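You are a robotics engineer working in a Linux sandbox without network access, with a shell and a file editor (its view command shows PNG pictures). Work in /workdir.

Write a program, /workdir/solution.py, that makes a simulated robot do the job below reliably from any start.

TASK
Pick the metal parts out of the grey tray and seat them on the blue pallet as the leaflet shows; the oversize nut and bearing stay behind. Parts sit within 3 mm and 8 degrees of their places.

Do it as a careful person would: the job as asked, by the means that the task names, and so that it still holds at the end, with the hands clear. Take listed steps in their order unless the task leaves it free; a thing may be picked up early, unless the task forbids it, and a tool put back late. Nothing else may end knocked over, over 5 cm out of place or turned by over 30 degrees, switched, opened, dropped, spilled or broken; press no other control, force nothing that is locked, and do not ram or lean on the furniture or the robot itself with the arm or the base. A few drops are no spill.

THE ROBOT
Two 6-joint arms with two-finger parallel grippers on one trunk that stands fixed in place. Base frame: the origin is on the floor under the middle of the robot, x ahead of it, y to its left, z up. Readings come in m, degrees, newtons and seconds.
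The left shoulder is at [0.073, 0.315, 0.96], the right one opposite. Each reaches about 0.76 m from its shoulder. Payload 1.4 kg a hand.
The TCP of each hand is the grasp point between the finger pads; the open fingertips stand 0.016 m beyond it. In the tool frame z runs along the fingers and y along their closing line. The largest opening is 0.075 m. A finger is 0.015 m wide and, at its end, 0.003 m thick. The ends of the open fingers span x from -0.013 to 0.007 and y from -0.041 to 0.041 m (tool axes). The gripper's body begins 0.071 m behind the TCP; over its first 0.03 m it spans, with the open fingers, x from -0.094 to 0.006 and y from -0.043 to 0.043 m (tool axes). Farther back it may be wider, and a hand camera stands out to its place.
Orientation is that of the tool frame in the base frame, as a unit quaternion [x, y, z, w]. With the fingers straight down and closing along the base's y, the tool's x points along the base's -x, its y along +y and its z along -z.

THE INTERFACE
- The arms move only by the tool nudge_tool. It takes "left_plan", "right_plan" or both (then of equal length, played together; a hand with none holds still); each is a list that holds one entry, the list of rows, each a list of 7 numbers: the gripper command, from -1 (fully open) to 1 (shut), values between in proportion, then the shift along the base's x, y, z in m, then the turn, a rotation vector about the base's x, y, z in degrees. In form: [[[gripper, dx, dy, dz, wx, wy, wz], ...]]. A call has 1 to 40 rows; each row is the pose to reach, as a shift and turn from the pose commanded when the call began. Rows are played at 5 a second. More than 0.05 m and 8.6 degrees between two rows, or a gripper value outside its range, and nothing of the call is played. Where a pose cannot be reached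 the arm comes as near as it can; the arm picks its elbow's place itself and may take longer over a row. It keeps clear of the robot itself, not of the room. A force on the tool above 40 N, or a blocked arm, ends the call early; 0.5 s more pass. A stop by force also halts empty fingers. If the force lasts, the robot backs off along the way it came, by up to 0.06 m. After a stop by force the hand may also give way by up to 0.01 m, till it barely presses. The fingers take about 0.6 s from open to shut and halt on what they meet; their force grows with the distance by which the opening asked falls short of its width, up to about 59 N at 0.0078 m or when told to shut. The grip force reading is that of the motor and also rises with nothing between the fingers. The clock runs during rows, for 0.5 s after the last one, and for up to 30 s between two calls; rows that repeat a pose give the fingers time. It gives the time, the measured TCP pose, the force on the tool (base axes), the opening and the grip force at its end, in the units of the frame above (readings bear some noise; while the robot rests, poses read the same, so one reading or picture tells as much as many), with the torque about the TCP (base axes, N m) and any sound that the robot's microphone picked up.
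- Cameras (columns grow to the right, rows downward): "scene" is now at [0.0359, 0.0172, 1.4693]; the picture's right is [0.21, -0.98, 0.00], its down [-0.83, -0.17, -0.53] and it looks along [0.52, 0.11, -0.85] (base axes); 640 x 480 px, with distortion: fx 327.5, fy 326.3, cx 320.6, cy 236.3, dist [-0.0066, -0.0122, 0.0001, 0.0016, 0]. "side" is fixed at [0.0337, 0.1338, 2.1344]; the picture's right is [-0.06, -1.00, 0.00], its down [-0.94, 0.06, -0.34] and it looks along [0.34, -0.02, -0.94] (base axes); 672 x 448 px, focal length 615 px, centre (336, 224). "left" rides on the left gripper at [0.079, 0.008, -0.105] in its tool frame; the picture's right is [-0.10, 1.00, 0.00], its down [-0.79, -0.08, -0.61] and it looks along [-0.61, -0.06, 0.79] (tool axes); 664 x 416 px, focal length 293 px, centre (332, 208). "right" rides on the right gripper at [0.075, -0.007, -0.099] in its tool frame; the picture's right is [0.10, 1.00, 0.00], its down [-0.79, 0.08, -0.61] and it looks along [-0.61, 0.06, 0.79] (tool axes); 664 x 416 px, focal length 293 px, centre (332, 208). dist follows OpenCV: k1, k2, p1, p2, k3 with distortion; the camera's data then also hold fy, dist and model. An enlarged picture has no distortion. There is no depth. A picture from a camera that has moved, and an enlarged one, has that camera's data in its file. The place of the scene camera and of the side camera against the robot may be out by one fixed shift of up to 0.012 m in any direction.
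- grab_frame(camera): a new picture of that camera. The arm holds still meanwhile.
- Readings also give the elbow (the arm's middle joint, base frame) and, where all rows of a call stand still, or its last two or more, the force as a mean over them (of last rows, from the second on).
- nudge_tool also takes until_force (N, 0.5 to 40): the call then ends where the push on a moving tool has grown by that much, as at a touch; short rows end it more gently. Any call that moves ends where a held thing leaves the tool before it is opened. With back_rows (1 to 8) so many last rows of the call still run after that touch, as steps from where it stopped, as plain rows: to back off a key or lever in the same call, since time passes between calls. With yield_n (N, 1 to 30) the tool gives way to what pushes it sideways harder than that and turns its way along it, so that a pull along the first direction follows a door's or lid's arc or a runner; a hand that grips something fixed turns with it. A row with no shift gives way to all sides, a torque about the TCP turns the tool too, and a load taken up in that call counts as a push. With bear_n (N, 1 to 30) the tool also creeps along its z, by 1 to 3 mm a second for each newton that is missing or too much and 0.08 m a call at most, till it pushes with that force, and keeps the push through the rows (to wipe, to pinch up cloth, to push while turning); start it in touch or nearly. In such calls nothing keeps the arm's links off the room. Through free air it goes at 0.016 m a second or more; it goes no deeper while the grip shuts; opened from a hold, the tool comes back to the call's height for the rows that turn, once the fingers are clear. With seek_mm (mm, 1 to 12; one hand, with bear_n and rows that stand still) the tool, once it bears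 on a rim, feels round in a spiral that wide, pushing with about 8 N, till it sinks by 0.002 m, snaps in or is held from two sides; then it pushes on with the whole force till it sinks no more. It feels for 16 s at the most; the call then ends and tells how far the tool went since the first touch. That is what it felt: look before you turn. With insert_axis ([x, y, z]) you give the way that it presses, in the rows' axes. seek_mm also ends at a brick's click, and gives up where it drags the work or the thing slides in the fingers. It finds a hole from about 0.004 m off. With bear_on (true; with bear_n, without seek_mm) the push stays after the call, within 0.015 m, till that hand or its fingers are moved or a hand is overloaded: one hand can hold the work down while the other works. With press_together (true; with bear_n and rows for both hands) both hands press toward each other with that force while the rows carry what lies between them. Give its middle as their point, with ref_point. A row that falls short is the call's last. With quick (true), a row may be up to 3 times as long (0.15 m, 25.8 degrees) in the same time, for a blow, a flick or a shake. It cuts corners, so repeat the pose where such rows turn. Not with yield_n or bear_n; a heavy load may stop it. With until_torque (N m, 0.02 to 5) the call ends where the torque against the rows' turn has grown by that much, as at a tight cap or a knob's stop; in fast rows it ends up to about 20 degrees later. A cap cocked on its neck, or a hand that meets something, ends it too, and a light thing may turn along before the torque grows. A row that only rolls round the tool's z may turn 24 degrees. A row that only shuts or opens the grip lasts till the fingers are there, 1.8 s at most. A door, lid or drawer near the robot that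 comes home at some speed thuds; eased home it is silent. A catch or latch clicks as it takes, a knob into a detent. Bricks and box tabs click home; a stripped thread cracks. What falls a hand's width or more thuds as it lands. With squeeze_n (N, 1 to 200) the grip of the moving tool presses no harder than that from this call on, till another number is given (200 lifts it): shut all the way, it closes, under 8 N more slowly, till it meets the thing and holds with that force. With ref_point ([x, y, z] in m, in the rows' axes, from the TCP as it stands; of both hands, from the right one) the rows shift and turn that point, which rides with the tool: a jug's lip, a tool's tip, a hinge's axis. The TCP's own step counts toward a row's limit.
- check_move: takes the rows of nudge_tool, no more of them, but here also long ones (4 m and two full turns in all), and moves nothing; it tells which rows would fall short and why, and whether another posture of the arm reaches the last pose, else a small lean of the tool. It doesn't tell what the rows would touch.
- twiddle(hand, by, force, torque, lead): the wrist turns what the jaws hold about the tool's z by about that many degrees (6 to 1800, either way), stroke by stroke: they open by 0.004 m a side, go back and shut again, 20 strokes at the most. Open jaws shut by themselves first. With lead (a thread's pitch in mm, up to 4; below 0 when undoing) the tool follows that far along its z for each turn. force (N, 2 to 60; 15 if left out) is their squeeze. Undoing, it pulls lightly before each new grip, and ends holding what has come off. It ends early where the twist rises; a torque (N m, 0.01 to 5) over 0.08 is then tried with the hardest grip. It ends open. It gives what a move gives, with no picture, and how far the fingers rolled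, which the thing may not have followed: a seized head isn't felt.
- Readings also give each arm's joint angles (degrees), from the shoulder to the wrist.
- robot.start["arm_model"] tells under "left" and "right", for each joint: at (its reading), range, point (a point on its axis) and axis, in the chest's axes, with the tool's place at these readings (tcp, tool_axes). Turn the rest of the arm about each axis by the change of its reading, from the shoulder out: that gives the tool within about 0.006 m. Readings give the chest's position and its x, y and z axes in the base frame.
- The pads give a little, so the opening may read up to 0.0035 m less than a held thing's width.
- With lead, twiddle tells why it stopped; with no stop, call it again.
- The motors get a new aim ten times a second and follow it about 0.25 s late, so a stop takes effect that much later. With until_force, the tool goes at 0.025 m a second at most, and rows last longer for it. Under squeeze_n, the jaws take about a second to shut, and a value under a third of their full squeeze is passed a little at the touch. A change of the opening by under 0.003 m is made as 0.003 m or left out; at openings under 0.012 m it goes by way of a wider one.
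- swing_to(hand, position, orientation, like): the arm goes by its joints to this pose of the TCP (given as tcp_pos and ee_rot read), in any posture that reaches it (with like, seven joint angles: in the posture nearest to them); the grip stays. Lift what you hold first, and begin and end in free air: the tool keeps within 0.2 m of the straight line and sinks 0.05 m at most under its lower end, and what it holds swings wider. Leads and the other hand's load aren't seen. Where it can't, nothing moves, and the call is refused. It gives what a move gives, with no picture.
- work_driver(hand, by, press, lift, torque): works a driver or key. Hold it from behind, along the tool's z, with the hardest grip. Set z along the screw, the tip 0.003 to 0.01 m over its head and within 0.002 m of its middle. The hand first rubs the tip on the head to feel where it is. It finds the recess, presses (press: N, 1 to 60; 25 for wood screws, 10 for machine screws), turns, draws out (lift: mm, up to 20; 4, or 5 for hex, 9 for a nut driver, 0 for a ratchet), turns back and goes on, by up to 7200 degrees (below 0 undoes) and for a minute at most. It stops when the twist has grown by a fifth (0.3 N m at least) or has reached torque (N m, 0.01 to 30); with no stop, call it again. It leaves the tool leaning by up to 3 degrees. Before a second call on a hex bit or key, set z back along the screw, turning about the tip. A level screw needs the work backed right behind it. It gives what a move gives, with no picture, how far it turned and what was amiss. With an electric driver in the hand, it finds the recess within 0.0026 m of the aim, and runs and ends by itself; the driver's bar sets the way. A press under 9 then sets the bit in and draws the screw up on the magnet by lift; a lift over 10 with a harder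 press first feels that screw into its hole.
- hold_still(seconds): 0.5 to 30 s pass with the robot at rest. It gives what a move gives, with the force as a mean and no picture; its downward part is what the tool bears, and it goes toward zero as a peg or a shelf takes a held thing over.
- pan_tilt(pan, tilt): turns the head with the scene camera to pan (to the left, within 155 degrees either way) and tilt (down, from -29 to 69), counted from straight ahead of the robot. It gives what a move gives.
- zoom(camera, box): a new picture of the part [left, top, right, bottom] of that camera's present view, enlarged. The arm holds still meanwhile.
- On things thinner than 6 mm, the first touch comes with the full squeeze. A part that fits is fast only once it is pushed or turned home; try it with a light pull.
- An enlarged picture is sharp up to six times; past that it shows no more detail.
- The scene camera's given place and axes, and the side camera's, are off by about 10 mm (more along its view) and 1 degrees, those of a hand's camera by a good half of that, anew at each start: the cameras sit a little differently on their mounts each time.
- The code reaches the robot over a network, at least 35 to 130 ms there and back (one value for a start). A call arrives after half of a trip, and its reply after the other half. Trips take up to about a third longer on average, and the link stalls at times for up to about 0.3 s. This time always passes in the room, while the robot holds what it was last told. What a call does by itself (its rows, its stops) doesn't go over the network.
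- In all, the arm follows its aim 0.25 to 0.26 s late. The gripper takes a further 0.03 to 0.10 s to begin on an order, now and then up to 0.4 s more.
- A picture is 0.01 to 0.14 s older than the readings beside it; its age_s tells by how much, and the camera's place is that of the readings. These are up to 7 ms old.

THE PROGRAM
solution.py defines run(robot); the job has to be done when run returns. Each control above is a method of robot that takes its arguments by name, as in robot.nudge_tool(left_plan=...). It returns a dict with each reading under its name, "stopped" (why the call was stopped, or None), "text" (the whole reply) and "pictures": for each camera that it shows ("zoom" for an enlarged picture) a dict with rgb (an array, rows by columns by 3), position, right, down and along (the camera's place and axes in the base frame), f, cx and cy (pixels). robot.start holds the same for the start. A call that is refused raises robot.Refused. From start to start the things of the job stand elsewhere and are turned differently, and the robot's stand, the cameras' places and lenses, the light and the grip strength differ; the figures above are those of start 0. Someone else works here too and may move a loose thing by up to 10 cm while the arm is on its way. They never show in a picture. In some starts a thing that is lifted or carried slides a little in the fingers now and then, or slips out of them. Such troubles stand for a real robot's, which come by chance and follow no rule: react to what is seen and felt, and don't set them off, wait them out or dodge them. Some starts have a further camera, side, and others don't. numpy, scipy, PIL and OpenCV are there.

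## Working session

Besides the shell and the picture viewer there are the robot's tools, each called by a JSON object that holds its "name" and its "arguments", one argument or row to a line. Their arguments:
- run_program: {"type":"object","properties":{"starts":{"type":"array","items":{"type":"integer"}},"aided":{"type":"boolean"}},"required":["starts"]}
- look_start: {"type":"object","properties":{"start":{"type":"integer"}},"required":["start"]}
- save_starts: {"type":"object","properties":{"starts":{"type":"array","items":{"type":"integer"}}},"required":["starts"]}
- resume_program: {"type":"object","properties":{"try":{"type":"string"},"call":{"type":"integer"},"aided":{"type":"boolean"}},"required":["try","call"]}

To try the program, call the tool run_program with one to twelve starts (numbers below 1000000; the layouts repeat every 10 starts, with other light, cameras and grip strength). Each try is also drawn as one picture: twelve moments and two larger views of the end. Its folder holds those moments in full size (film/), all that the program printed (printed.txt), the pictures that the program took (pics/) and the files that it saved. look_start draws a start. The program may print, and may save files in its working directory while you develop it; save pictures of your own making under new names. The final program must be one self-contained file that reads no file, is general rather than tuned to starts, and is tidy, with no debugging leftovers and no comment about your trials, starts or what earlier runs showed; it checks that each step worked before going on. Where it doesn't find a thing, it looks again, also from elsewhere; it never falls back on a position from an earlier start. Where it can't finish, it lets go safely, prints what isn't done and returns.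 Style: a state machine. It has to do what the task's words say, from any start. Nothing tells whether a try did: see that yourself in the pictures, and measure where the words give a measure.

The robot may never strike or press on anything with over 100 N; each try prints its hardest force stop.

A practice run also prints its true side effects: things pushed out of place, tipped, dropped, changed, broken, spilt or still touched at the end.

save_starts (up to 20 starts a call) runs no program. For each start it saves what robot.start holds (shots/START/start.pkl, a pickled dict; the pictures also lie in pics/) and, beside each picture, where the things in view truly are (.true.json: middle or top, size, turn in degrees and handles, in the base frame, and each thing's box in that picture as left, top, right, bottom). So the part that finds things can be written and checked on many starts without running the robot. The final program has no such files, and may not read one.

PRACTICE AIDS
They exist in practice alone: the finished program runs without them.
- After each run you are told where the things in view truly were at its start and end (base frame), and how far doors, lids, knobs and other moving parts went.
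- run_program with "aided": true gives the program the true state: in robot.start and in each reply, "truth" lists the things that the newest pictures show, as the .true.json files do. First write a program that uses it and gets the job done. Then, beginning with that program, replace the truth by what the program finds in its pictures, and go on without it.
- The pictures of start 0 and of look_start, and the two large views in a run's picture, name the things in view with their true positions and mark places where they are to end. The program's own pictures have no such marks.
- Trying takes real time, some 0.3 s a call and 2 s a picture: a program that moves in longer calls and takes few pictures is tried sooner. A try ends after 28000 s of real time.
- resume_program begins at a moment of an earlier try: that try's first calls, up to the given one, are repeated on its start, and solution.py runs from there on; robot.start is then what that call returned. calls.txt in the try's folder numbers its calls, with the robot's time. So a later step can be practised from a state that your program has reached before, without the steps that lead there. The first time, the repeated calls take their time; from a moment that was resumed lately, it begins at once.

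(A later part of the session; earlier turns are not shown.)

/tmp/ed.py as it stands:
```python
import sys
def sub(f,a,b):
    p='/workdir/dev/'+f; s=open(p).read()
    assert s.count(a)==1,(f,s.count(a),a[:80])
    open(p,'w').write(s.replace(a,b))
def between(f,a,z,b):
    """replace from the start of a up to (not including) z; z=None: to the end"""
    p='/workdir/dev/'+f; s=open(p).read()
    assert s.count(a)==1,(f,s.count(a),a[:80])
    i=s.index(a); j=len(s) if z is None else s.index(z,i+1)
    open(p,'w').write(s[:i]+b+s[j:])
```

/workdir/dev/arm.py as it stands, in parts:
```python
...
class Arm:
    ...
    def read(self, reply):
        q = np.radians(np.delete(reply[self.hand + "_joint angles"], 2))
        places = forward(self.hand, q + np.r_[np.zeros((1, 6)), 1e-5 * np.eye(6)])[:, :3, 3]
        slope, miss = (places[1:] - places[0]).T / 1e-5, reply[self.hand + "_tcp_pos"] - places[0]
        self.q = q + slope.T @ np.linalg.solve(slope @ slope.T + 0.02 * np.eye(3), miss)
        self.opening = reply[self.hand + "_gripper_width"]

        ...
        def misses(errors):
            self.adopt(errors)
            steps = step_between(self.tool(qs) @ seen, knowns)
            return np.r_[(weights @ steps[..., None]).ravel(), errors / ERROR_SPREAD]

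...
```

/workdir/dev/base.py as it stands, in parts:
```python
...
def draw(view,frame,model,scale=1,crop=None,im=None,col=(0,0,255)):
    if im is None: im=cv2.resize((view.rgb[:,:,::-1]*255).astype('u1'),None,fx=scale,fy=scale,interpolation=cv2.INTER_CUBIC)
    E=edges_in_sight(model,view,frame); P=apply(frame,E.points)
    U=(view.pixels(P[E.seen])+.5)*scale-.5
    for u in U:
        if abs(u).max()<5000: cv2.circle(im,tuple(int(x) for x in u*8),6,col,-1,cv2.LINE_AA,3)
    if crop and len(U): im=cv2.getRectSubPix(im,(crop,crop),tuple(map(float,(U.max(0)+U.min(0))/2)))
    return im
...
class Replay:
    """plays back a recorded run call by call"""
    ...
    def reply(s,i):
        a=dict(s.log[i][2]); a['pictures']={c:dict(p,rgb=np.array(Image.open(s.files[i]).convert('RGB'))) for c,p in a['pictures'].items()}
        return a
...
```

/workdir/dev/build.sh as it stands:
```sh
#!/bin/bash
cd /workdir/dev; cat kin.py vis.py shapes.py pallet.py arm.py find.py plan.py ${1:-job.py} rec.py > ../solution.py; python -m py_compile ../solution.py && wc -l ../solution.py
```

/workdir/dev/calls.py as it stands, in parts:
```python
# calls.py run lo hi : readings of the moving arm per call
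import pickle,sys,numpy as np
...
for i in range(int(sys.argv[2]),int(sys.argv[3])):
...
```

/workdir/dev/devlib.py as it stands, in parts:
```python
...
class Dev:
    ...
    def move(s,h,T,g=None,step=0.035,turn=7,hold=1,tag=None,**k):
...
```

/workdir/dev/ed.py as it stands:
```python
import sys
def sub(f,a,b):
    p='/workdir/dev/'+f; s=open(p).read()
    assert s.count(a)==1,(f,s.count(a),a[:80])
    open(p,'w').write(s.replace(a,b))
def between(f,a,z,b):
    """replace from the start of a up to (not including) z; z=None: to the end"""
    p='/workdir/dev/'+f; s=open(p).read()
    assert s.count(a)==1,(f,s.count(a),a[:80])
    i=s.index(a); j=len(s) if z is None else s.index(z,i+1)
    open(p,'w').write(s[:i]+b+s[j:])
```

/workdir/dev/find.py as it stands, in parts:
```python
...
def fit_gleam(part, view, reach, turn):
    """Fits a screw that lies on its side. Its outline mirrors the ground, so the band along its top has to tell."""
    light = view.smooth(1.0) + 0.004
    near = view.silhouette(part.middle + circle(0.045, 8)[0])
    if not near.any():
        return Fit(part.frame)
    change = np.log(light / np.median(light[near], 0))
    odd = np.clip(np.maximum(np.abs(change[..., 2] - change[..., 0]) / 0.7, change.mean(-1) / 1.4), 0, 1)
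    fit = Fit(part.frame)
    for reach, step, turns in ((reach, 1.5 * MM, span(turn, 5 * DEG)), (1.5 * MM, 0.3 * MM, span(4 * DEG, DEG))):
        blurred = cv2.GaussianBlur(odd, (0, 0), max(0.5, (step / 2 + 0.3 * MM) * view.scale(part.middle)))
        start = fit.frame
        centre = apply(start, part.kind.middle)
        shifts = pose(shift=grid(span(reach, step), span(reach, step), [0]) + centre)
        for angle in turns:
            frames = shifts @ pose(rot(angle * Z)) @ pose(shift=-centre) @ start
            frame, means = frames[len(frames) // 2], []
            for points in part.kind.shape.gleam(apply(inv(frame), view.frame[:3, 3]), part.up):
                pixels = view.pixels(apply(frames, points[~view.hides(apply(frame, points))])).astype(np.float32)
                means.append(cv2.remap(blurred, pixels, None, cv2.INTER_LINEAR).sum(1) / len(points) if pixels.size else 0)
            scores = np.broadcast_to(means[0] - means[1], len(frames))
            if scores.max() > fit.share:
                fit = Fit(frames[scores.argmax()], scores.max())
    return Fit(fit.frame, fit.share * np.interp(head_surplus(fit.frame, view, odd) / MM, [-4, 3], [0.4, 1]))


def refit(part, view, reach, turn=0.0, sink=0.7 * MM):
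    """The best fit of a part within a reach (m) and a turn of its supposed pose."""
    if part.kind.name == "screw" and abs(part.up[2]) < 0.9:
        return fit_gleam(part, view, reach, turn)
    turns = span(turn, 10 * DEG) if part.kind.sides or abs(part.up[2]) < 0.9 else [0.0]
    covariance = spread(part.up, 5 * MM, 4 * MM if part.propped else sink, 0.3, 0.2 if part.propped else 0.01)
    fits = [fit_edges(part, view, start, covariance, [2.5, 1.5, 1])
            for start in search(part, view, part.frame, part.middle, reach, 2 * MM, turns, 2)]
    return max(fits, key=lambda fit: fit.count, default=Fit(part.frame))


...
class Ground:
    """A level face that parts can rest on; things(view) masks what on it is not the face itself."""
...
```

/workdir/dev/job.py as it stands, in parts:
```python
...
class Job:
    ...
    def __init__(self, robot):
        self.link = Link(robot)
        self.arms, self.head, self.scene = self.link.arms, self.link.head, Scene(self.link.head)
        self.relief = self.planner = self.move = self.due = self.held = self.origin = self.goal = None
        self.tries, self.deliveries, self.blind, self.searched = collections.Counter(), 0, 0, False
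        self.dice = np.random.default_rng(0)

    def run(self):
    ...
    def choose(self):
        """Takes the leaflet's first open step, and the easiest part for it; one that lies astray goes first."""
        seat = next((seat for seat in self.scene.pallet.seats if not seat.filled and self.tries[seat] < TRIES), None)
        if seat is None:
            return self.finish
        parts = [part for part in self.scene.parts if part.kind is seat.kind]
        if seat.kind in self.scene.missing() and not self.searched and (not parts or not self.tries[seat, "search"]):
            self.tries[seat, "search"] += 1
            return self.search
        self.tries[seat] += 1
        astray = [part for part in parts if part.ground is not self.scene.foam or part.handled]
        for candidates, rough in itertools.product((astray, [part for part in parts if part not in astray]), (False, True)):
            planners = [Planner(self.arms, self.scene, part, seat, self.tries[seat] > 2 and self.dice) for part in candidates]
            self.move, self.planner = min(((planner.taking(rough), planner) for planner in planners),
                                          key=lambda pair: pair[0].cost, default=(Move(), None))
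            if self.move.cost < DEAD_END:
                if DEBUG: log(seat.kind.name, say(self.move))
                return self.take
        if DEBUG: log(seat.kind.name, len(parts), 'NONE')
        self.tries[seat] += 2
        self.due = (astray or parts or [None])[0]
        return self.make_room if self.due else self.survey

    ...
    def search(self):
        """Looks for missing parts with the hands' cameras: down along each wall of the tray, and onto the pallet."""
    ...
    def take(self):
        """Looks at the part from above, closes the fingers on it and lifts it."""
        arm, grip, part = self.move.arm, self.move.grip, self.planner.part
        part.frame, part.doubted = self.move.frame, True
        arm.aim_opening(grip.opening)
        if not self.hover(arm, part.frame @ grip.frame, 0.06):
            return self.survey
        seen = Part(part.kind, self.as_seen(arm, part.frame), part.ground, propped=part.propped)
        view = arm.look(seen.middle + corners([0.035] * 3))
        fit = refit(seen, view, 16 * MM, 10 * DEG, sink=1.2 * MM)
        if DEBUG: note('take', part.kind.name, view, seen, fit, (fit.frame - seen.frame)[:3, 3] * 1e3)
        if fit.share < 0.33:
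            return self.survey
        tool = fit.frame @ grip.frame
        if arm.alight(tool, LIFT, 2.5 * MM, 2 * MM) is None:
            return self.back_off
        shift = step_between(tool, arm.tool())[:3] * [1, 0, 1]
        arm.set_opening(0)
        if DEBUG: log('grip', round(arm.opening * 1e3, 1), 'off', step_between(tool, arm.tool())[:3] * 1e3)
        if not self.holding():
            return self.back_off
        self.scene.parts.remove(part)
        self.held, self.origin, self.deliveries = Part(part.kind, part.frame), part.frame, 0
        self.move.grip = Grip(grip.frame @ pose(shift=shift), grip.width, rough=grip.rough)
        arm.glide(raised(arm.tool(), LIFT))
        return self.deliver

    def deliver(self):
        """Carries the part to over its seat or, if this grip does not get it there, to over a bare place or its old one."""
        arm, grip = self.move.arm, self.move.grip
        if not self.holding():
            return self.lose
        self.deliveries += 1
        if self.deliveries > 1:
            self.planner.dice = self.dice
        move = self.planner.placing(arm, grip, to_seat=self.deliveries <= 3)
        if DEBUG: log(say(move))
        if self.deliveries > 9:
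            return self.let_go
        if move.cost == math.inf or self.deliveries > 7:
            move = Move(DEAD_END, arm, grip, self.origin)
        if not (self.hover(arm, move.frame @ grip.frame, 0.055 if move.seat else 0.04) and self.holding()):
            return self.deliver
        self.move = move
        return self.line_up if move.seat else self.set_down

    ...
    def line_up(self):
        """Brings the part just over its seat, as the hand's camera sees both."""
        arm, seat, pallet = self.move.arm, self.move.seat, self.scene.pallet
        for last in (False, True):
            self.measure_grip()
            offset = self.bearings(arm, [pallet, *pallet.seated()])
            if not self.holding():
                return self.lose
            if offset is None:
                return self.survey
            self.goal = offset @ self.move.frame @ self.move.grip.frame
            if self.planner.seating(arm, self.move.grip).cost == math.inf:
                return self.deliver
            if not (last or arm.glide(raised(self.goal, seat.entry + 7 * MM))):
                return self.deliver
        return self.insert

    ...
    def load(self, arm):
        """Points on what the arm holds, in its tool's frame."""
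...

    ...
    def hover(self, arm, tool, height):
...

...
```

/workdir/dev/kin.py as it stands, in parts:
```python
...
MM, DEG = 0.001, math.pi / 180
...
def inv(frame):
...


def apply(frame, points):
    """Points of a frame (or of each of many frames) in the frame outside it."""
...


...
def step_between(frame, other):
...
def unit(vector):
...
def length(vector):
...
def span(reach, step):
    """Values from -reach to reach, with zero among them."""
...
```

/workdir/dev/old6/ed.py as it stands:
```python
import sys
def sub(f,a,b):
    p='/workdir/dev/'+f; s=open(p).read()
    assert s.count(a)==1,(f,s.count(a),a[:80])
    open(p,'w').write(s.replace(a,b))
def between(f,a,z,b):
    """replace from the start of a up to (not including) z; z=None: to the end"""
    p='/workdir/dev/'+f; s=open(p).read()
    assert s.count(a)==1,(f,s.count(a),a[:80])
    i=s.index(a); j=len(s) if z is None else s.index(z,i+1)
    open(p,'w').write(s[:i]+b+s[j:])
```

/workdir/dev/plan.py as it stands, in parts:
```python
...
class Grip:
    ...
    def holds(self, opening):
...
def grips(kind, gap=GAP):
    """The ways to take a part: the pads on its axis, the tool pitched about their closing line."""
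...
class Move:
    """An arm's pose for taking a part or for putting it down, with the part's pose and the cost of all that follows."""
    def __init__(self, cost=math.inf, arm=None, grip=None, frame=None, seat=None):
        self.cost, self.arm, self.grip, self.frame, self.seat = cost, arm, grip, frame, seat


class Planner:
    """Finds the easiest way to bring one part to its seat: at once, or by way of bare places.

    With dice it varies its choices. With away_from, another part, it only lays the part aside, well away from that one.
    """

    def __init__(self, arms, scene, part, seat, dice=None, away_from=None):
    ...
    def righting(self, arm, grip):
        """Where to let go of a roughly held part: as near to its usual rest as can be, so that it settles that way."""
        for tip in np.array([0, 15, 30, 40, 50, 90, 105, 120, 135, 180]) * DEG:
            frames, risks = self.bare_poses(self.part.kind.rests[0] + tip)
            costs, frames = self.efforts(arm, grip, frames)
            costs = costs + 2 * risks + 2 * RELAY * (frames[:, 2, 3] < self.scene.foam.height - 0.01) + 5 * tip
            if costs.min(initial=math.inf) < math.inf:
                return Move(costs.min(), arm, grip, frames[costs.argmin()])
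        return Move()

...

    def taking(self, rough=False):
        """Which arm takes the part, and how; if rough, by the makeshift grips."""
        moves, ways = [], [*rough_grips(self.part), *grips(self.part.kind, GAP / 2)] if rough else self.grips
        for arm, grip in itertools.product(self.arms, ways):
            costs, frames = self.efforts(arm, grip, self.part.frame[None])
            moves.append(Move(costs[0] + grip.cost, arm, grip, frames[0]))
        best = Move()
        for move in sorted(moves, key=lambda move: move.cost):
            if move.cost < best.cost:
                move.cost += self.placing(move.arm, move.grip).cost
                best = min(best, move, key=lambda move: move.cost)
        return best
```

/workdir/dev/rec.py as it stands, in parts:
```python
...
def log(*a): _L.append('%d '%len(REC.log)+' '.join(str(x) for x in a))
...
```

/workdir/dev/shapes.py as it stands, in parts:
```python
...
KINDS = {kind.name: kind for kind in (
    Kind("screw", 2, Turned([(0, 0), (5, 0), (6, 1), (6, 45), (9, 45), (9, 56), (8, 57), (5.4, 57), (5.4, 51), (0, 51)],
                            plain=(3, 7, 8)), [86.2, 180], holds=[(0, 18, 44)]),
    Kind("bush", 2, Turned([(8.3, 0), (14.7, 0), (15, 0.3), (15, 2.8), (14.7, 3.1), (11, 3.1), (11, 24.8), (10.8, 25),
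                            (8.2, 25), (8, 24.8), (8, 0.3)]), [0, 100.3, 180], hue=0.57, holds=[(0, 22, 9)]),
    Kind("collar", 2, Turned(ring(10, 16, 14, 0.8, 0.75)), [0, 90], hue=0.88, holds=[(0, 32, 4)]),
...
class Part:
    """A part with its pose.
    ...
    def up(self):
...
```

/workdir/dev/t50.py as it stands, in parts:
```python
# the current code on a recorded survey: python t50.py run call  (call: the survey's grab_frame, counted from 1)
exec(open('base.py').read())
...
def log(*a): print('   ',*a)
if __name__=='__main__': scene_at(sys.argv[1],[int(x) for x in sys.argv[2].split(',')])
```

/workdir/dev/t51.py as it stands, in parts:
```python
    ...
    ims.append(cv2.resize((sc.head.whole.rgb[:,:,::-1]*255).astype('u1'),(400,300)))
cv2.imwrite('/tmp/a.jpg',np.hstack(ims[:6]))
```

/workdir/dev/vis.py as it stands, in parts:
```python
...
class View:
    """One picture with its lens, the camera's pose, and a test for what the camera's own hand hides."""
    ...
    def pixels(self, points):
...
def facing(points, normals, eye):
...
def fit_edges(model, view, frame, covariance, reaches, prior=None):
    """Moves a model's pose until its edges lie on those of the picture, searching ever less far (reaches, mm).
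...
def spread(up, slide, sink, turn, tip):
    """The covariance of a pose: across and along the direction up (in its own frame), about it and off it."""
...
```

```bash
cd /workdir/dev && export OMP_NUM_THREADS=1 && cat > t53.py <<'EOF'
# gather all hand-camera views of lying screws
exec(open('base.py').read())
out=[]
for f in sorted(glob.glob('/workdir/runs/02[0-9]_*/rec.pkl')):
    r=Replay(f[:-8]); R=pickle.load(open(f,'rb'))
    for v in R['views']:
        if v['what']=='take' and v['name']=='screw' and abs(v['prior'][2,2])<.9:
            i=v['n']-1; p=list(r.log[i][2]['pictures'].values())[0]
            eye=apply(inv(v['prior']),v['cam'][:3,3]); d=unit(eye-.03*Z)
            j=next((j for j in range(i+1,min(i+9,len(r.log))) if r.log[j][0]=='nudge_tool' and list(r.log[j][1].values())[0][0][0][0]==1),None)
            out.append(dict(run=f.split('/')[-2],file=r.files[i],pic=p,endon=d[2],opening=r.log[i][2].get('left_gripper_width'),**v))
pickle.dump(out,open('/tmp/screws.pkl','wb'))
print(len(out))
for g in('tray','table','pallet'):
  for lo,hi in((-1,-.5),(-.5,0),(0,.5),(.5,.7),(.7,.8),(.8,1)):
    s=sorted(round(o['share'],2) for o in out if o['ground']==g and lo<=o['endon']<hi)
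    if s: print(g,lo,hi,len(s),'low',s[:14],'median',np.median(s))
EOF
python t53.py
```

```text
192
tray -1 -0.5 1 low [np.float64(0.74)] median 0.74
tray -0.5 0 56 low [np.float64(0.55), np.float64(0.61), np.float64(0.61), np.float64(0.62), np.float64(0.64), np.float64(0.66), np.float64(0.68), np.float64(0.68), np.float64(0.68), np.float64(0.69), np.float64(0.7), np.float64(0.7), np.float64(0.7), np.float64(0.71)] median 0.74
tray 0 0.5 2 low [np.float64(0.59), np.float64(0.72)] median 0.655
tray 0.5 0.7 13 low [np.float64(0.19), np.float64(0.2), np.float64(0.28), np.float64(0.51), np.float64(0.54), np.float64(0.55), np.float64(0.64), np.float64(0.65), np.float64(0.71), np.float64(0.72), np.float64(0.77), np.float64(0.78), np.float64(0.78)] median 0.64
tray 0.7 0.8 1 low [np.float64(0.77)] median 0.77
tray 0.8 1 13 low [np.float64(0.27), np.float64(0.27), np.float64(0.27), np.float64(0.28), np.float64(0.28), np.float64(0.29), np.float64(0.29), np.float64(0.35), np.float64(0.4), np.float64(0.54), np.float64(0.65), np.float64(0.78), np.float64(0.8)] median 0.29
table -0.5 0 1 low [np.float64(0.56)] median 0.56
table 0 0.5 61 low [np.float64(0.36), np.float64(0.43), np.float64(0.45), np.float64(0.45), np.float64(0.45), np.float64(0.49), np.float64(0.6), np.float64(0.61), np.float64(0.64), np.float64(0.64), np.float64(0.64), np.float64(0.67), np.float64(0.68), np.float64(0.68)] median 0.76
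table 0.5 0.7 1 low [np.float64(0.54)] median 0.54
table 0.8 1 41 low [np.float64(0.18), np.float64(0.18), np.float64(0.18), np.float64(0.18), np.float64(0.18), np.float64(0.18), np.float64(0.19), np.float64(0.19), np.float64(0.19), np.float64(0.19), np.float64(0.2), np.float64(0.2), np.float64(0.2), np.float64(0.2)] median 0.23
pallet -0.5 0 2 low [np.float64(0.59), np.float64(0.62)] median 0.605
```

```bash
cd /workdir/dev && export OMP_NUM_THREADS=1 && cat > t54.py <<'EOF'
exec(open('base.py').read())
O=pickle.load(open('/tmp/screws.pkl','rb'))
def load(o):
    v=View(dict(o['pic'],rgb=np.array(Image.open(o['file']).convert('RGB')))); v.frame=o['cam']; return v
def efit(part,view,reach,turn,sink=1.2*MM):
    turns=span(turn,5*DEG); cov=spread(part.up,5*MM,sink,.3,.01)
    fits=[fit_edges(part,view,s,cov,[2.5,1.5,1]) for s in search(part,view,part.frame,part.middle,reach,2*MM,turns,3)]
    return max(fits,key=lambda f:f.count)
def tile(view,frames,part,text,size=210):
    im=None
    for f,c in zip(frames,[(0,0,255),(0,255,0)]): im=draw(view,f,part,1,None,im,c)
    c=view.pixels(apply(frames[-1],[0,0,.035])); im=cv2.getRectSubPix(im,(size,size),tuple(map(float,c)))
    cv2.putText(im,text,(2,12),0,.42,(255,255,255),1); return im
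def sheet(ims,cols=8):
    ims=ims+[ims[0]*0]*(-len(ims)%cols); cv2.imwrite('/tmp/a.jpg',np.vstack([np.hstack(ims[i:i+cols]) for i in range(0,len(ims),cols)]))
if __name__=='__main__':
    S=[o for o in O if o['endon']>.5]; seen=collections.Counter(); ims=[]
    KINDS['screw'].shape.plain=(3,8)
    for o in S:
        seen[o['run'],o['ground']]+=1
        if seen[o['run'],o['ground']]>3: continue
        v=load(o); part=Part(KINDS['screw'],o['prior'],Ground(o['ground'],None)); f=efit(part,v,16*MM,10*DEG)
        d=step_between(o['fit'],f.frame); d=(apply(f.frame,[0,0,.051])-apply(o['fit'],[0,0,.051]))@o['fit'][:3,:3]*1e3
        ims.append(tile(v,[f.frame],part,'%s e%.1f g%.2f e%.2f %.0f,%.0f'%(o['run'][-2:],o['endon'],o['share'],f.share,length(d[:2]),d[2])))
    sheet(ims)
EOF
python t54.py
```

```text
(no output)
```

View /tmp/a.jpg

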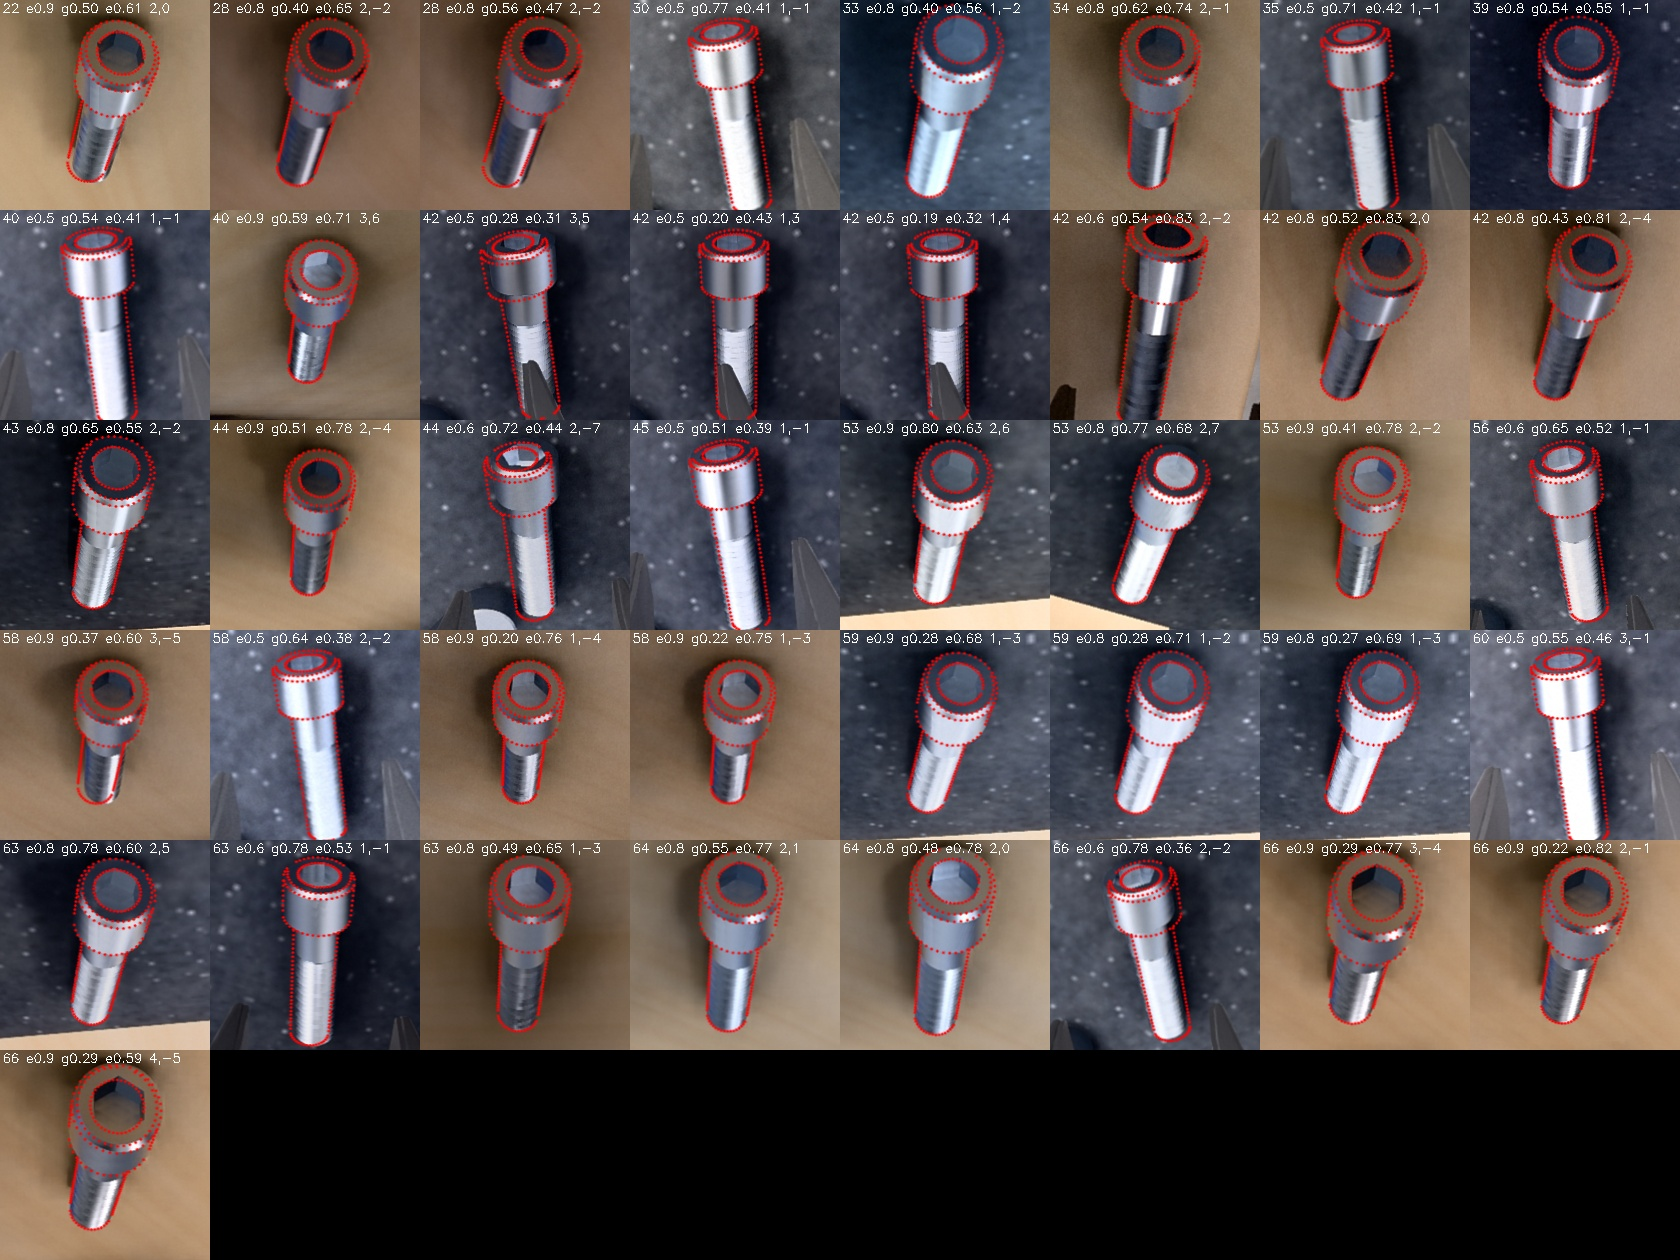

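```bash
cd /workdir/dev && export OMP_NUM_THREADS=1 && cat > t55.py <<'EOF'
from t54 import *
S=[o for o in O if o['endon']>.7]; rows=[]
for o in S:
    v=load(o); part=Part(KINDS['screw'],o['prior'],Ground(o['ground'],None)); F=[]
    for plain in((3,8),(3,7,8)):
        KINDS['screw'].shape.plain=plain; F.append(efit(part,v,16*MM,10*DEG))
    d=(apply(F[1].frame,[0,0,.051])-apply(F[0].frame,[0,0,.051]))*1e3
    rows.append([F[0].share,F[1].share,length(d),np.degrees(length(step_between(F[0].frame,F[1].frame)[3:5])),*((apply(F[0].frame,[0,0,.051])-apply(o['prior'],[0,0,.051]))*1e3)])
rows=np.array(rows); print(np.percentile(rows,[0,10,50,90,100],axis=0))
# held and sits views
for what in('held','sits'):
  rows=[]
  for f in sorted(glob.glob('/workdir/runs/026_*/rec.pkl')):
    r=Replay(f[:-8]); R=pickle.load(open(f,'rb')); V=[v for v in R['views'] if v['what']==what and v['name']=='screw']
    for o in V[::1 if what=='held' else 8]:
        i=o['n']-1
        if what=='sits':
            i=next((j for j in (i,i-1) if j in r.files and (lambda v:(setattr(v,'frame',o['cam']),v.holds(v.pixels(o['fit'][:3,3])))[1])(View(r.reply(j)['pictures'].popitem()[1]))),None)
            i=max(j for j in range(o['n']) if r.log[j][0]=='grab_frame' and r.log[j][1]['camera']=='scene')+1
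        v=View(r.reply(i)['pictures'].popitem()[1]); v.frame=o['cam']; part=Part(KINDS['screw'],o['fit'],sunk=.018*(what=='sits')); s=[]
        for plain in((3,8),(3,7,8)):
            KINDS['screw'].shape.plain=plain; s.append(fit_edges(part,v,o['fit'],spread(Z,2*MM,MM,.06,.03),[1.5,1]).share)
        rows.append([o['share'],*s])
  print(what,len(rows)); print(np.percentile(rows,[0,10,50,90],axis=0))
EOF
python t55.py
```

```text
[[ 0.47  0.44  0.07  0.01 -3.9  -1.47 -2.49]
 [ 0.6   0.59  0.13  0.03 -1.11  0.61 -1.55]
 [ 0.74  0.74  0.26  0.05  0.42  1.21 -1.14]
 [ 0.78  0.8   0.48  0.11  2.31  3.23  0.13]
 [ 0.83  0.83  1.67  2.38  3.64  5.55  1.16]]
held 46
[[0.43 0.42 0.42]
 [0.71 0.62 0.64]
 [0.79 0.7  0.71]
 [0.95 0.77 0.79]]
sits 60
[[0.59 0.68 0.59]
 [0.62 0.71 0.62]
 [0.67 0.74 0.67]
 [0.75 0.82 0.75]]
```

```bash
cd /workdir/dev && export OMP_NUM_THREADS=1 && cat > /tmp/e8.py <<'EOF'
from ed import *
sub('shapes.py',"plain=(3, 7, 8))","plain=(3, 8))")
sub('find.py',"""    if part.kind.name == "screw" and abs(part.up[2]) < 0.9:
        return fit_gleam(part, view, reach, turn)
    turns = span(turn, 10 * DEG) if part.kind.sides or abs(part.up[2]) < 0.9 else [0.0]
""","""    lying, long = abs(part.up[2]) < 0.9, part.kind.name == "screw"
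    if lying and long and facing(part.middle, part.frame[:3, 2], view.frame[:3, 3]) < 0.72:
        return fit_gleam(part, view, reach, turn)
    turns = span(turn, (5 if long else 10) * DEG) if part.kind.sides or lying else [0.0]
""")
sub('find.py',"part.middle, reach, 2 * MM, turns, 2)]","part.middle, reach, 2 * MM, turns, 2 + long)]")
sub('find.py','"""Fits a screw that lies on its side. Its outline mirrors the ground, so the band along its top has to tell."""','"""Fits a lying screw, seen from the side. Its outline mirrors the ground, so the band along its top has to tell."""')
sub('plan.py','''    def taking(self, rough=False):
        """Which arm takes the part, and how; if rough, by the makeshift grips."""''','''    def taking(self, rough=False, misses=()):
        """Which arm takes the part, and how; if rough, by the makeshift grips. It shuns ways like those that missed."""''')
sub('plan.py',"""            moves.append(Move(costs[0] + grip.cost, arm, grip, frames[0]))
""","""            move = Move(costs[0] + grip.cost, arm, grip, frames[0])
            move.cost += 1.5 * sum(move.is_like(miss) for miss in misses)
            moves.append(move)
""")
sub('plan.py',"""        self.cost, self.arm, self.grip, self.frame, self.seat = cost, arm, grip, frame, seat
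""","""        self.cost, self.arm, self.grip, self.frame, self.seat = cost, arm, grip, frame, seat

    @property
    def tool(self):
        return self.frame @ self.grip.frame

    def is_like(self, other):
        return self.arm is other.arm and length(step_between(self.tool, other.tool)[3:]) < 20 * DEG
""")
sub('job.py',"""            self.move, self.planner = min(((planner.taking(rough), planner) for planner in planners),
                                          key=lambda pair: pair[0].cost, default=(Move(), None))
""","""            moves = [(planner.taking(rough, self.misses[seat][1:]), planner) for planner in planners]
            self.move, self.planner = min(moves, key=lambda pair: pair[0].cost, default=(Move(), None))
""")
sub('job.py',"        self.dice = np.random.default_rng(0)\n","        self.misses, self.dice = collections.defaultdict(list), np.random.default_rng(0)\n")
sub('job.py',"""        part.frame, part.doubted = self.move.frame, True
""","""        part.frame, part.doubted, misses = self.move.frame, True, self.misses[self.planner.seat]
        misses.append(self.move)
""")
sub('job.py',"if not self.hover(arm, part.frame @ grip.frame, 0.06):","if not self.hover(arm, self.move.tool, 0.06):")
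sub('job.py',"""        if fit.share < 0.33:
            return self.survey
        tool = fit.frame @ grip.frame
""","""        if fit.share < 0.33 and len(misses) % 4:
            return self.survey
        tool = (seen.frame if fit.share < 0.33 else fit.frame) @ grip.frame
""")
sub('job.py',"""        self.scene.parts.remove(part)
""","""        misses.clear()
        self.scene.parts.remove(part)
""")
sub('job.py',"self.hover(arm, move.frame @ grip.frame, 0.055","self.hover(arm, move.tool, 0.055")
sub('job.py',"self.goal = offset @ self.move.frame @ self.move.grip.frame","self.goal = offset @ self.move.tool")
sub('job.py','''"""Looks at the part from above, closes the fingers on it and lifts it."""''','''"""Looks at the part from above, closes the fingers on it and lifts it.

        If the hand's camera keeps failing to make it out, every fourth try goes by what the head has just seen.
        """''')
EOF
PYTHONPATH=. python /tmp/e8.py; ./build.sh; python lg.py 026_start60 185 440 | cut -c1-330; python lg.py 026_start66,026_start64,026_start59 60 700 | grep -vE '^[0-9]+ (bush|collar|pulley|bearing|nut|key) [^|]*(i-?[01]|d-?[0-9]) *$' | cut -c1-200
```

```text
2182 ../solution.py
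== 026_start60
P.80 d1 
198 bush R0.9 a21 t22 j-7 @0.39,0.01,0.75 P.79 T.78 . g20.8 > R0.4 a21 t21 j4 seat |[stopped] stopped in row 4 (right hand): the held thing left the tool;| |lose| |LOST bush 0.0 [378.5 3.2 881.3]| |SETTLE True [-0.3 0.2 -0.1 -0. -0.1 -0.2]| |swept table ('bush', 100) 0.4 [422.8 13.3 757.7]| 
216 bush L9.1 a32 t31 j-7 @0.59,0.45,0.81 P.84 T.87 . g20.8 > L7.7 a32 t32 j-6 @0.41,-0.20,0.75 P.93 d1 |SETTLE False [ 0.2 1. -3.2 2. 0. 0. ]| 
240 bush R3.0 a-21 t-21 j84 @0.41,-0.20,0.75 P.92 T.85 . g20.8 > R2.2 a-21 t-22 j99 seat H.92 P.84 H.95 P.82 ..... i12 w0 
270 bush L28.7 a133 t32 j-30 @0.42,0.02,0.76 ROUGH100 P.47 P.47 T.71 m[-0 0 14] |swept table ('bush', 100) 0.41 [422.8 13.3 757.7]| 
286 bush L28.7 a133 t32 j-30 @0.42,0.02,0.76 ROUGH100 P.48 P.48 T.71 m[-0 1 14] |swept table ('bush', 100) 0.55 [422.8 13.3 757.7]| 
302 bush L31.4 a133 t32 j-26 @0.42,0.02,0.76 ROUGH100 P.69 T.71 m[-1 -0 13] |swept table ('bush', 100) 0.52 [422.2 13.9 757.7]| 
318 bush L31.3 a133 t32 j-25 @0.42,0.02,0.76 ROUGH100 P.71 T.67 . g27.8 > L10.2 a133 t43 j-37 @0.54,0.19,0.83 ROUGH90 P.79 d0 |swept tray ('bush', 100) 0.49 [557.2 183.7 821.7]| 
341 bush L10.8 a117 t16 j-39 @0.55,0.19,0.83 ROUGH100 P.80 T.64 . g20.5 > L9.9 a117 t27 j-6 @0.52,0.26,0.83 ROUGH90 P.79 d-1 |swept tray ('bush', 100) 0.46 [530.1 260.5 821.7]| 
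361 bush L10.1 a117 t17 j-7 @0.52,0.26,0.83 ROUGH100 P.82 T.66 . g27.8 > L9.6 a117 t27 j-1 @0.54,0.21,0.83 ROUGH90 P.79 d-3 |swept tray ('bush', 100) 0.52 [555.9 207.8 821.7]| 
381 bush L10.6 a117 t17 j-1 @0.54,0.21,0.83 ROUGH100 P.82 T.66 . g20.5 > L9.3 a117 t27 j-29 @0.52,0.29,0.83 ROUGH90 P.78 d-2 |swept tray ('bush', 100) 0.52 [526.5 279.6 821.7]| 
401 bush L9.1 a100 t0 j-27 @0.51,0.29,0.83 ROUGH100 P.80 T.59 ... g20.5 > L7.8 a100 t50 j-77 @0.52,0.29,0.82 ROUGH50 P.78 d-2 
424 bush L8.1 a11 t12 j-77 @0.52,0.29,0.81 P.81 T.89 . g20.5 > L7.9 a11 t11 j-5 @0.38,0.02,0.75 P.92 d-1
== 026_start66
P.92[-2 0 -6 -1 1 0] P.93 P.92 
72 screw L7.1 a-78 t8 j-100 @0.50,0.10,0.82 P.84 T.78 . g16.5 > L6.7 a-78 t8 j-17 @0.35,-0.11,0.75 P.96 d-1 |SETTLE False [ 0.2 1. -2.5 1.2 0.1 0.1]| 
96 screw R3.8 a54 t-31 j-39 @0.34,-0.10,0.75 P.95 P.95 T.68 . g16.8 > R2.6 a54 t54 j10 seat H.76 P.90 H.80 P.79 .... i-0 
126 screw L8.9 a90 t3 j-53 @0.47,0.38,0.82 P.84 T.74 . g16.8 > L8.8 a90 t3 j-75 @0.38,-0.03,0.75 P.82 d-1 
149 screw R5.7 a-40 t46 j-7 @0.38,-0.04,0.75 P.83 T.29 
159 screw R7.6 a-45 t41 j-7 @0.38,-0.04,0.75 P.81 T.22 
169 screw R7.6 a-40 t46 j-7 @0.38,-0.04,0.75 P.82 T.29 
179 screw R8.3 a-45 t41 j-7 @0.38,-0.04,0.75 P.80 T.23 
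189 screw R7.4 a-45 t41 j-8 @0.38,-0.04,0.75 P.79 T.21 
199 screw R7.4 a-40 t46 j-7 @0.38,-0.04,0.75 P.83 T.29 
209 screw R8.3 a-50 t36 j-8 @0.38,-0.04,0.75 P.82 T.38 . g16.5 > R5.6 a-50 t-50 j66 seat H.99 P.86 H.97 P.83 .. i-0 
257 bush R0.2 a0 t0 j34 @0.36,-0.06,0.75 P.92 T.81 . g20.5 > R0.2 a0 t0 j-86 seat H.68 P.81 H.66 P.86 . m[-1 -0 -9] > R1.9 a0 t0 j-101 seat H.68 P.87 H.63 P.87 . m[-2 -2 -5] ... i10 w11 i10 w12 i10 w1
432 pulley L3.0 a0 t-1 j-1 @0.49,0.28,0.81 P.79 T.68 . g0.0 
653 key L3.9 a11 t14 j-24 @0.56,0.31,0.81 P.90 T.90 . g19.1 > L3.7 a11 t11 j47 @0.36,-0.06,0.75 |SETTLE False [ 0.2 0.4 -3.3 1.6 0.3 -0. ]| P.80 d1 
676 key R0.6 a11 t11 j45 @0.36,-0.06,0.75 P.87 T.89 . g19.1 > R0.4 a11 t11 j30 seat H.82 P.82 H.87 P.81 m[-3 1 -4] .... i2 w4 i3 w5
== 026_start64
P.88 P.91 P.90 P.92 P.88 
74 screw L7.6 a90 t3 j-52 @0.52,0.30,0.83 P.85 T.70 . g16.7 > L7.5 a90 t3 j-83 @0.38,-0.11,0.76 P.97 d-1 
97 screw R4.4 a-50 t36 j-4 @0.38,-0.11,0.76 P.71[-4 -0 8 0 -1 -0] T.55 .. g16.7 > R3.2 a-50 t-50 j91 seat H.96[-1 0 -5 0 0 1] P.82 H.96 P.85 . i-0 
123 screw L8.2 a102 t15 j84 @0.49,0.02,0.83 P.86 T.70 .. g16.7 > L7.5 a102 t15 j-87 @0.38,-0.11,0.76 P.99 d-2 
148 screw R4.0 a-50 t36 j-3 @0.38,-0.11,0.76 P.68 T.48 .. g16.7 > R2.9 a-50 t-49 j89 seat H.95[0 0 -5 0 1 1] P.83 H.95 P.81 . i-0 
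293 collar R1.5 a21 t21 j28 @0.38,-0.10,0.76 P.85 T.75 . g30.2 > R1.0 a21 t22 j7 seat H.86 P.82 H.83 P.81 ..... i4 w5 
391 pulley R0.0 a0 t0 j39 @0.39,-0.10,0.76 P.77 T.75 . g20.9 > R0.0 a0 t0 j-5 seat H.86 P.79 H.79 P.79 ... i-2 
486 nut R1.8 a32 t31 j9 @0.38,-0.13,0.76 P.85 T.84 ... g22.8 > R0.9 a32 t32 j12 seat H.87 P.74 H.93 P.75 ..... i5 w2 
541 nut R0.9 a21 t21 j9 @0.38,-0.13,0.76 P.82 T.82 . g23.0 > R0.4 a21 t22 j14 seat H.94 P.76 H.97 P.78 ..... i2 w3 
622 key R0.3 a0 t0 j47 @0.43,-0.13,0.76 P.82 T.79 . g19.3 > R0.3 a0 t0 j18 seat H.74 P.87 H.69 P.89 . i2 w2 |finish|
== 026_start59
P.89 P.81 P.91[3 6 0 -0 1 0] P.91 P.87 
77 screw R6.9 a102 t15 j-15 @0.41,-0.04,0.83 P.86 T.62 . g16.8 > R6.7 a102 t15 j21 @0.32,-0.42,0.77 P.91 d-1 
99 screw R3.4 a54 t-31 j13 @0.32,-0.42,0.77 P.86 T.87 . g16.8 > R2.6 a54 t54 j1 seat H.72 P.94 H.73 P.84 ... i-1 
126 screw L7.3 a90 t3 j-46 @0.42,0.23,0.83 P.84 T.73 . g16.8 > L7.3 a90 t3 j-90 @0.44,0.23,0.83 P.83 d-2 
146 screw R4.3 a-50 t36 j-15 @0.44,0.23,0.83 P.73 T.28 |still pulley 0.19 0.47| 
156 screw R5.9 a-50 t36 j-16 @0.44,0.23,0.83 P.84 T.28 
165 screw R7.3 a-50 t36 j-16 @0.44,0.23,0.83 P.83 T.27 
174 screw R4.7 a-50 t36 j-16 @0.44,0.23,0.83 P.84 T.27 
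183 screw R4.9 a-50 t36 j-17 @0.44,0.23,0.83 P.82 T.29 
192 screw R6.1 a-50 t36 j-16 @0.44,0.23,0.83 P.82 T.27 
201 screw R6.4 a-50 t36 j-17 @0.44,0.23,0.83 P.82 T.29 
210 screw R6.3 a-50 t36 j-16 @0.44,0.23,0.83 P.81 T.35 . g16.5 > R4.0 a-50 t-50 j105 seat H.84 P.82 H.92 P.84 ..... i13 w-0 
286 bush R0.1 a0 t0 j68 @0.41,0.02,0.82 P.82 T.90 . g20.9 > R0.0 a0 t0 j1 seat H.48[-1 0 1 -0 -5 -0] P.78 H.61 P.79 . i-2 
391 bearing R1.4 a21 t22 j24 @0.36,0.16,0.82 P.85 T.92 . g45.5 > R0.4 a21 t21 j-21 seat H.77 P.84 H.79 P.81 m[-5 0 -2] ... i1 w1 
445 nut R2.8 a32 t30 j1 @0.52,0.09,0.82 |SETTLE False [ 0.2 1.2 -2.7 1.4 0.1 -0.2]| P.76 T.80 . g22.6 > R1.0 a32 t31 j-30 seat H.93 P.75 H.84 P.71 ..... i5 w6 i5 w6 i5 w7 i5 w6 i1 
507 nut R0.0 a0 t0 j38 @0.41,-0.01,0.82 P.89 T.85 . g23.2 > R0.0 a0 t0 j-25 seat H.75 P.78 H.79 P.69 . i-2 
580 key R0.3 a0 t0 j34 @0.43,-0.03,0.82 P.89 T.76 . g19.1 > R0.3 a0 t0 j41 seat H.93 P.83 H.75 P.87 . i0 |finish|
```

```bash
cd /workdir/runs/026_start60; ls | grep -E '^n0(27|28|32)'; python /workdir/dev/mont.py /tmp/a.jpg 2 1 $(ls | grep -E '^n0(27|32)' | head -4); python /workdir/dev/calls.py 026_start60 271 280 | cut -c1-200
```

```text
n0273_pallet_.jpg
n0274_take_bush.jpg
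n0289_pallet_.jpg
n0321_pallet_.jpg
n0322_take_bush.jpg
n0329_pallet_.jpg
272 nudge l 4 [424.   6. 824.] q [ 35.  33. 101.  16.  72. -30.] F [-0. -1.  2.] T [1. 1. 0.] w34 
275 nudge l 8 [424.   3. 778.] q [ 36.  39. 104.   6.  75. -24.] F [-2.  2. 12.] T [ 2. -2.  1.] w36 
276 nudge l 3 [425.   5. 777.] q [ 36.  39. 104.   6.  75. -24.] F [-3.  3. 13.] T [ 1. -2.  1.] w36 
277 nudge l 1 [425.   4. 778.] q [ 36.  39. 104.   6.  75. -24.] F [-4.  3.  4.] T [-0. -2.  1.] w36 
278 nudge l 2 [425.   4. 778.] q [ 36.  39. 104.   6.  75. -24.] F [-3.  0.  4.] T [ 0. -2.  0.] w36 
279 nudge l 4 [425.   6. 803.] q [ 36.  36. 103.  10.  75. -25.] F [-1. -1. -2.] T [-1. -0.  0.] w36 
280 nudge l 5 [425.   8. 911.] q [ 35.  26.  92.  32.  75. -25.] F [-0. -0. -2.] T [-0. -0.  0.] w36 
```

View /tmp/a.jpg

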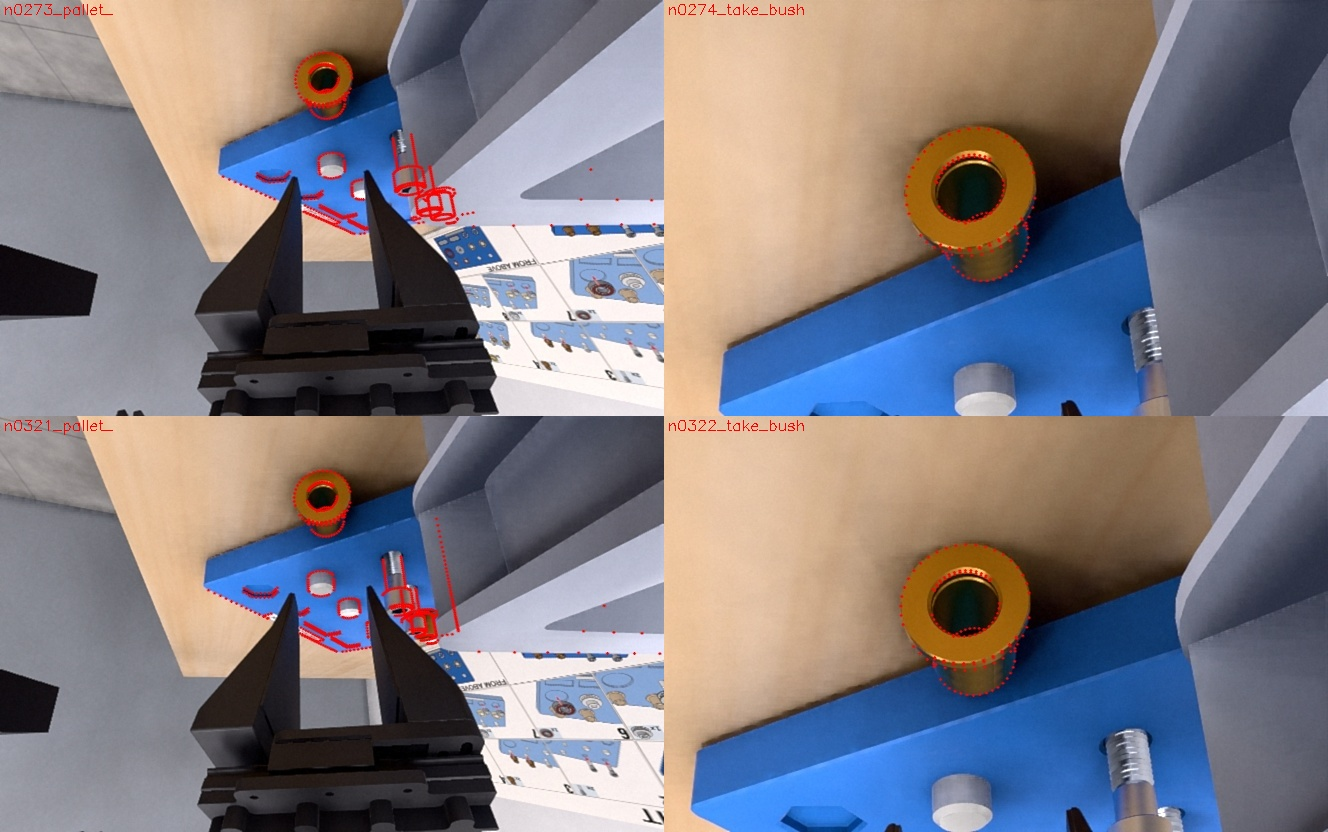

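```bash
cd /workdir/dev && export OMP_NUM_THREADS=1 && cat > /tmp/e9.py <<'EOF'
from ed import *
sub('plan.py','''        """Where to let go of a roughly held part: as near to its usual rest as can be, so that it settles that way."""''','''        """Where to let go of a roughly held part: so near to its usual rest that it settles that way, or else turned round."""''')
sub('plan.py',"""            if costs.min(initial=math.inf) < math.inf:
                return Move(costs.min(), arm""","""            costs += (tip > 60 * DEG) * (2 + 2 * frames[:, :3, 2] @ self.part.frame[:3, 2])
            if costs.min(initial=math.inf) < math.inf:
                return Move(costs.min(), arm""")
EOF
PYTHONPATH=. python /tmp/e9.py; ./build.sh; for r in $(ls ../runs | grep -E '^02[256]_'); do python lg.py $r | grep -E ' i-?[0-9]+ w-?[0-9]+ i' | sed -E "s/^([0-9]+ [a-z]+).*> ([LR][0-9.]+ a-?[0-9]+ t-?[0-9]+ j-?[0-9]+) seat/$r \1 \2/" | cut -c1-200; done; for r in $(ls ../runs | grep -E '^02[256]_'); do python lg.py $r; done | grep -c seat
```

```text
2183 ../solution.py
025_start51 147 screw L2.8 a54 t54 j30 H.83 P.90 H.50[2 0 -2 -0 4 0] P.85 ... i17 w18 i17 w18 i17 w17 i16 w17 i0 
025_start51 389 nut R0.0 a0 t0 j14 H.81 P.74 H.89 P.73 . i6 w5 i0 
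026_start59 445 nut R1.0 a32 t31 j-30 H.93 P.75 H.84 P.71 ..... i5 w6 i5 w6 i5 w7 i5 w6 i1 
026_start66 257 bush R1.9 a0 t0 j-101 H.68 P.87 H.63 P.87 . m[-2 -2 -5] ... i10 w11 i10 w12 i10 w12 i-4 
026_start66 676 key R0.4 a11 t11 j30 H.82 P.82 H.87 P.81 m[-3 1 -4] .... i2 w4 i3 w5 i1 |finish|
026_start67 344 nut R1.1 a32 t31 j65 H.88 P.79 H.89 P.69 . i4 w5 i0 
293
```

```bash
cd /workdir/runs; f(){ ls $1/n*_held_* | awk -F/ -v lo=$2 -v hi=$3 '{n=substr($2,2,4)+0; if(n>=lo&&n<=hi) print}'; }; g(){ ls $1/n*_pallet_* | awk -F/ -v lo=$2 -v hi=$3 '{n=substr($2,2,4)+0; if(n>=lo&&n<=hi) print}' | tail -1; }; python /workdir/dev/mont.py /tmp/a.jpg 3 0.85 $(f 025_start51 147 175) $(g 025_start51 147 175) $(f 026_start59 445 475) $(g 026_start59 445 475) $(f 026_start66 257 300 | tail -2) $(g 026_start66 257 295); grep -E '^(1[5-8][0-9]) +(in|wiggled|miss) ' 025_start51/log.txt | tr -s ' ' | tr '\n' ';'; echo; grep -E '^(4[5-8][0-9]) +(in|wiggled|miss) ' 026_start59/log.txt | tr -s ' '| tr '\n' ';'; echo;  grep -E '^(2[6-9][0-9]|30[0-9]) +(in|wiggled|miss) ' 026_start66/log.txt | tr -s ' '| tr '\n' ';'
```

```text
151 miss [1.2 1.2 0.6];162 miss [-1.6 0. -3.9];163 miss [ 0.7 2.9 -3.7];164 miss [-0.9 -0.7 0.8];165 in [ 4. -8.4 16.8];166 wiggled [ 7.4 -11. 17.7];168 in [ 5. -9.1 16.8];169 wiggled [ 8.2 -10.7 17.8];171 in [ 4.1 -5.3 16.6];172 wiggled [ 6.1 -7.9 17.3];174 in [-4.2 0.3 15.8];175 wiggled [-3.4 -1.3 16.8];177 in [-5.5 -1.1 0. ];
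451 miss [-0.1 -0.4 0.6];462 miss [-0.8 1.2 0.8];463 miss [-1.6 -1.9 -1.5];464 miss [ 1.3 -1. 1.7];465 miss [-0.2 1.8 -1.1];466 miss [ 0.4 -0.3 0.9];467 in [ 0.9 -0.4 5.3];468 wiggled [ 8.6 -1.4 6.4];470 in [1.1 2.4 5.3];471 wiggled [12.1 -0.3 6.4];473 in [1.2 3. 5.3];474 wiggled [10.3 2.4 6.6];476 in [4.2 0.6 5.3];477 wiggled [7.5 0.6 6.2];479 in [-1.7 -3.3 1. ];
261 miss [-1.1 0.7 -0.9];272 miss [1.4 0.6 0.1];273 miss [-1.4 -0.1 -8.9];281 miss [-1.8 1.2 -4.1];282 miss [-1.5 -1.9 -4.8];283 miss [0.5 1.9 3.6];284 miss [ 0.3 -1.2 -0.6];285 miss [ 1. 1.5 -0.1];286 in [ 1.9 -1.1 10.5];287 wiggled [ 1.4 1.7 11.2];289 in [ 2.9 2.9 10.2];290 wiggled [ 4.3 2.5 11.5];292 in [ 0. 3.9 10.3];293 wiggled [ 3.9 5.1 11.7];295 in [-3. -0.4 -4.4];309 miss [-0.3 1.5 1.3];
```

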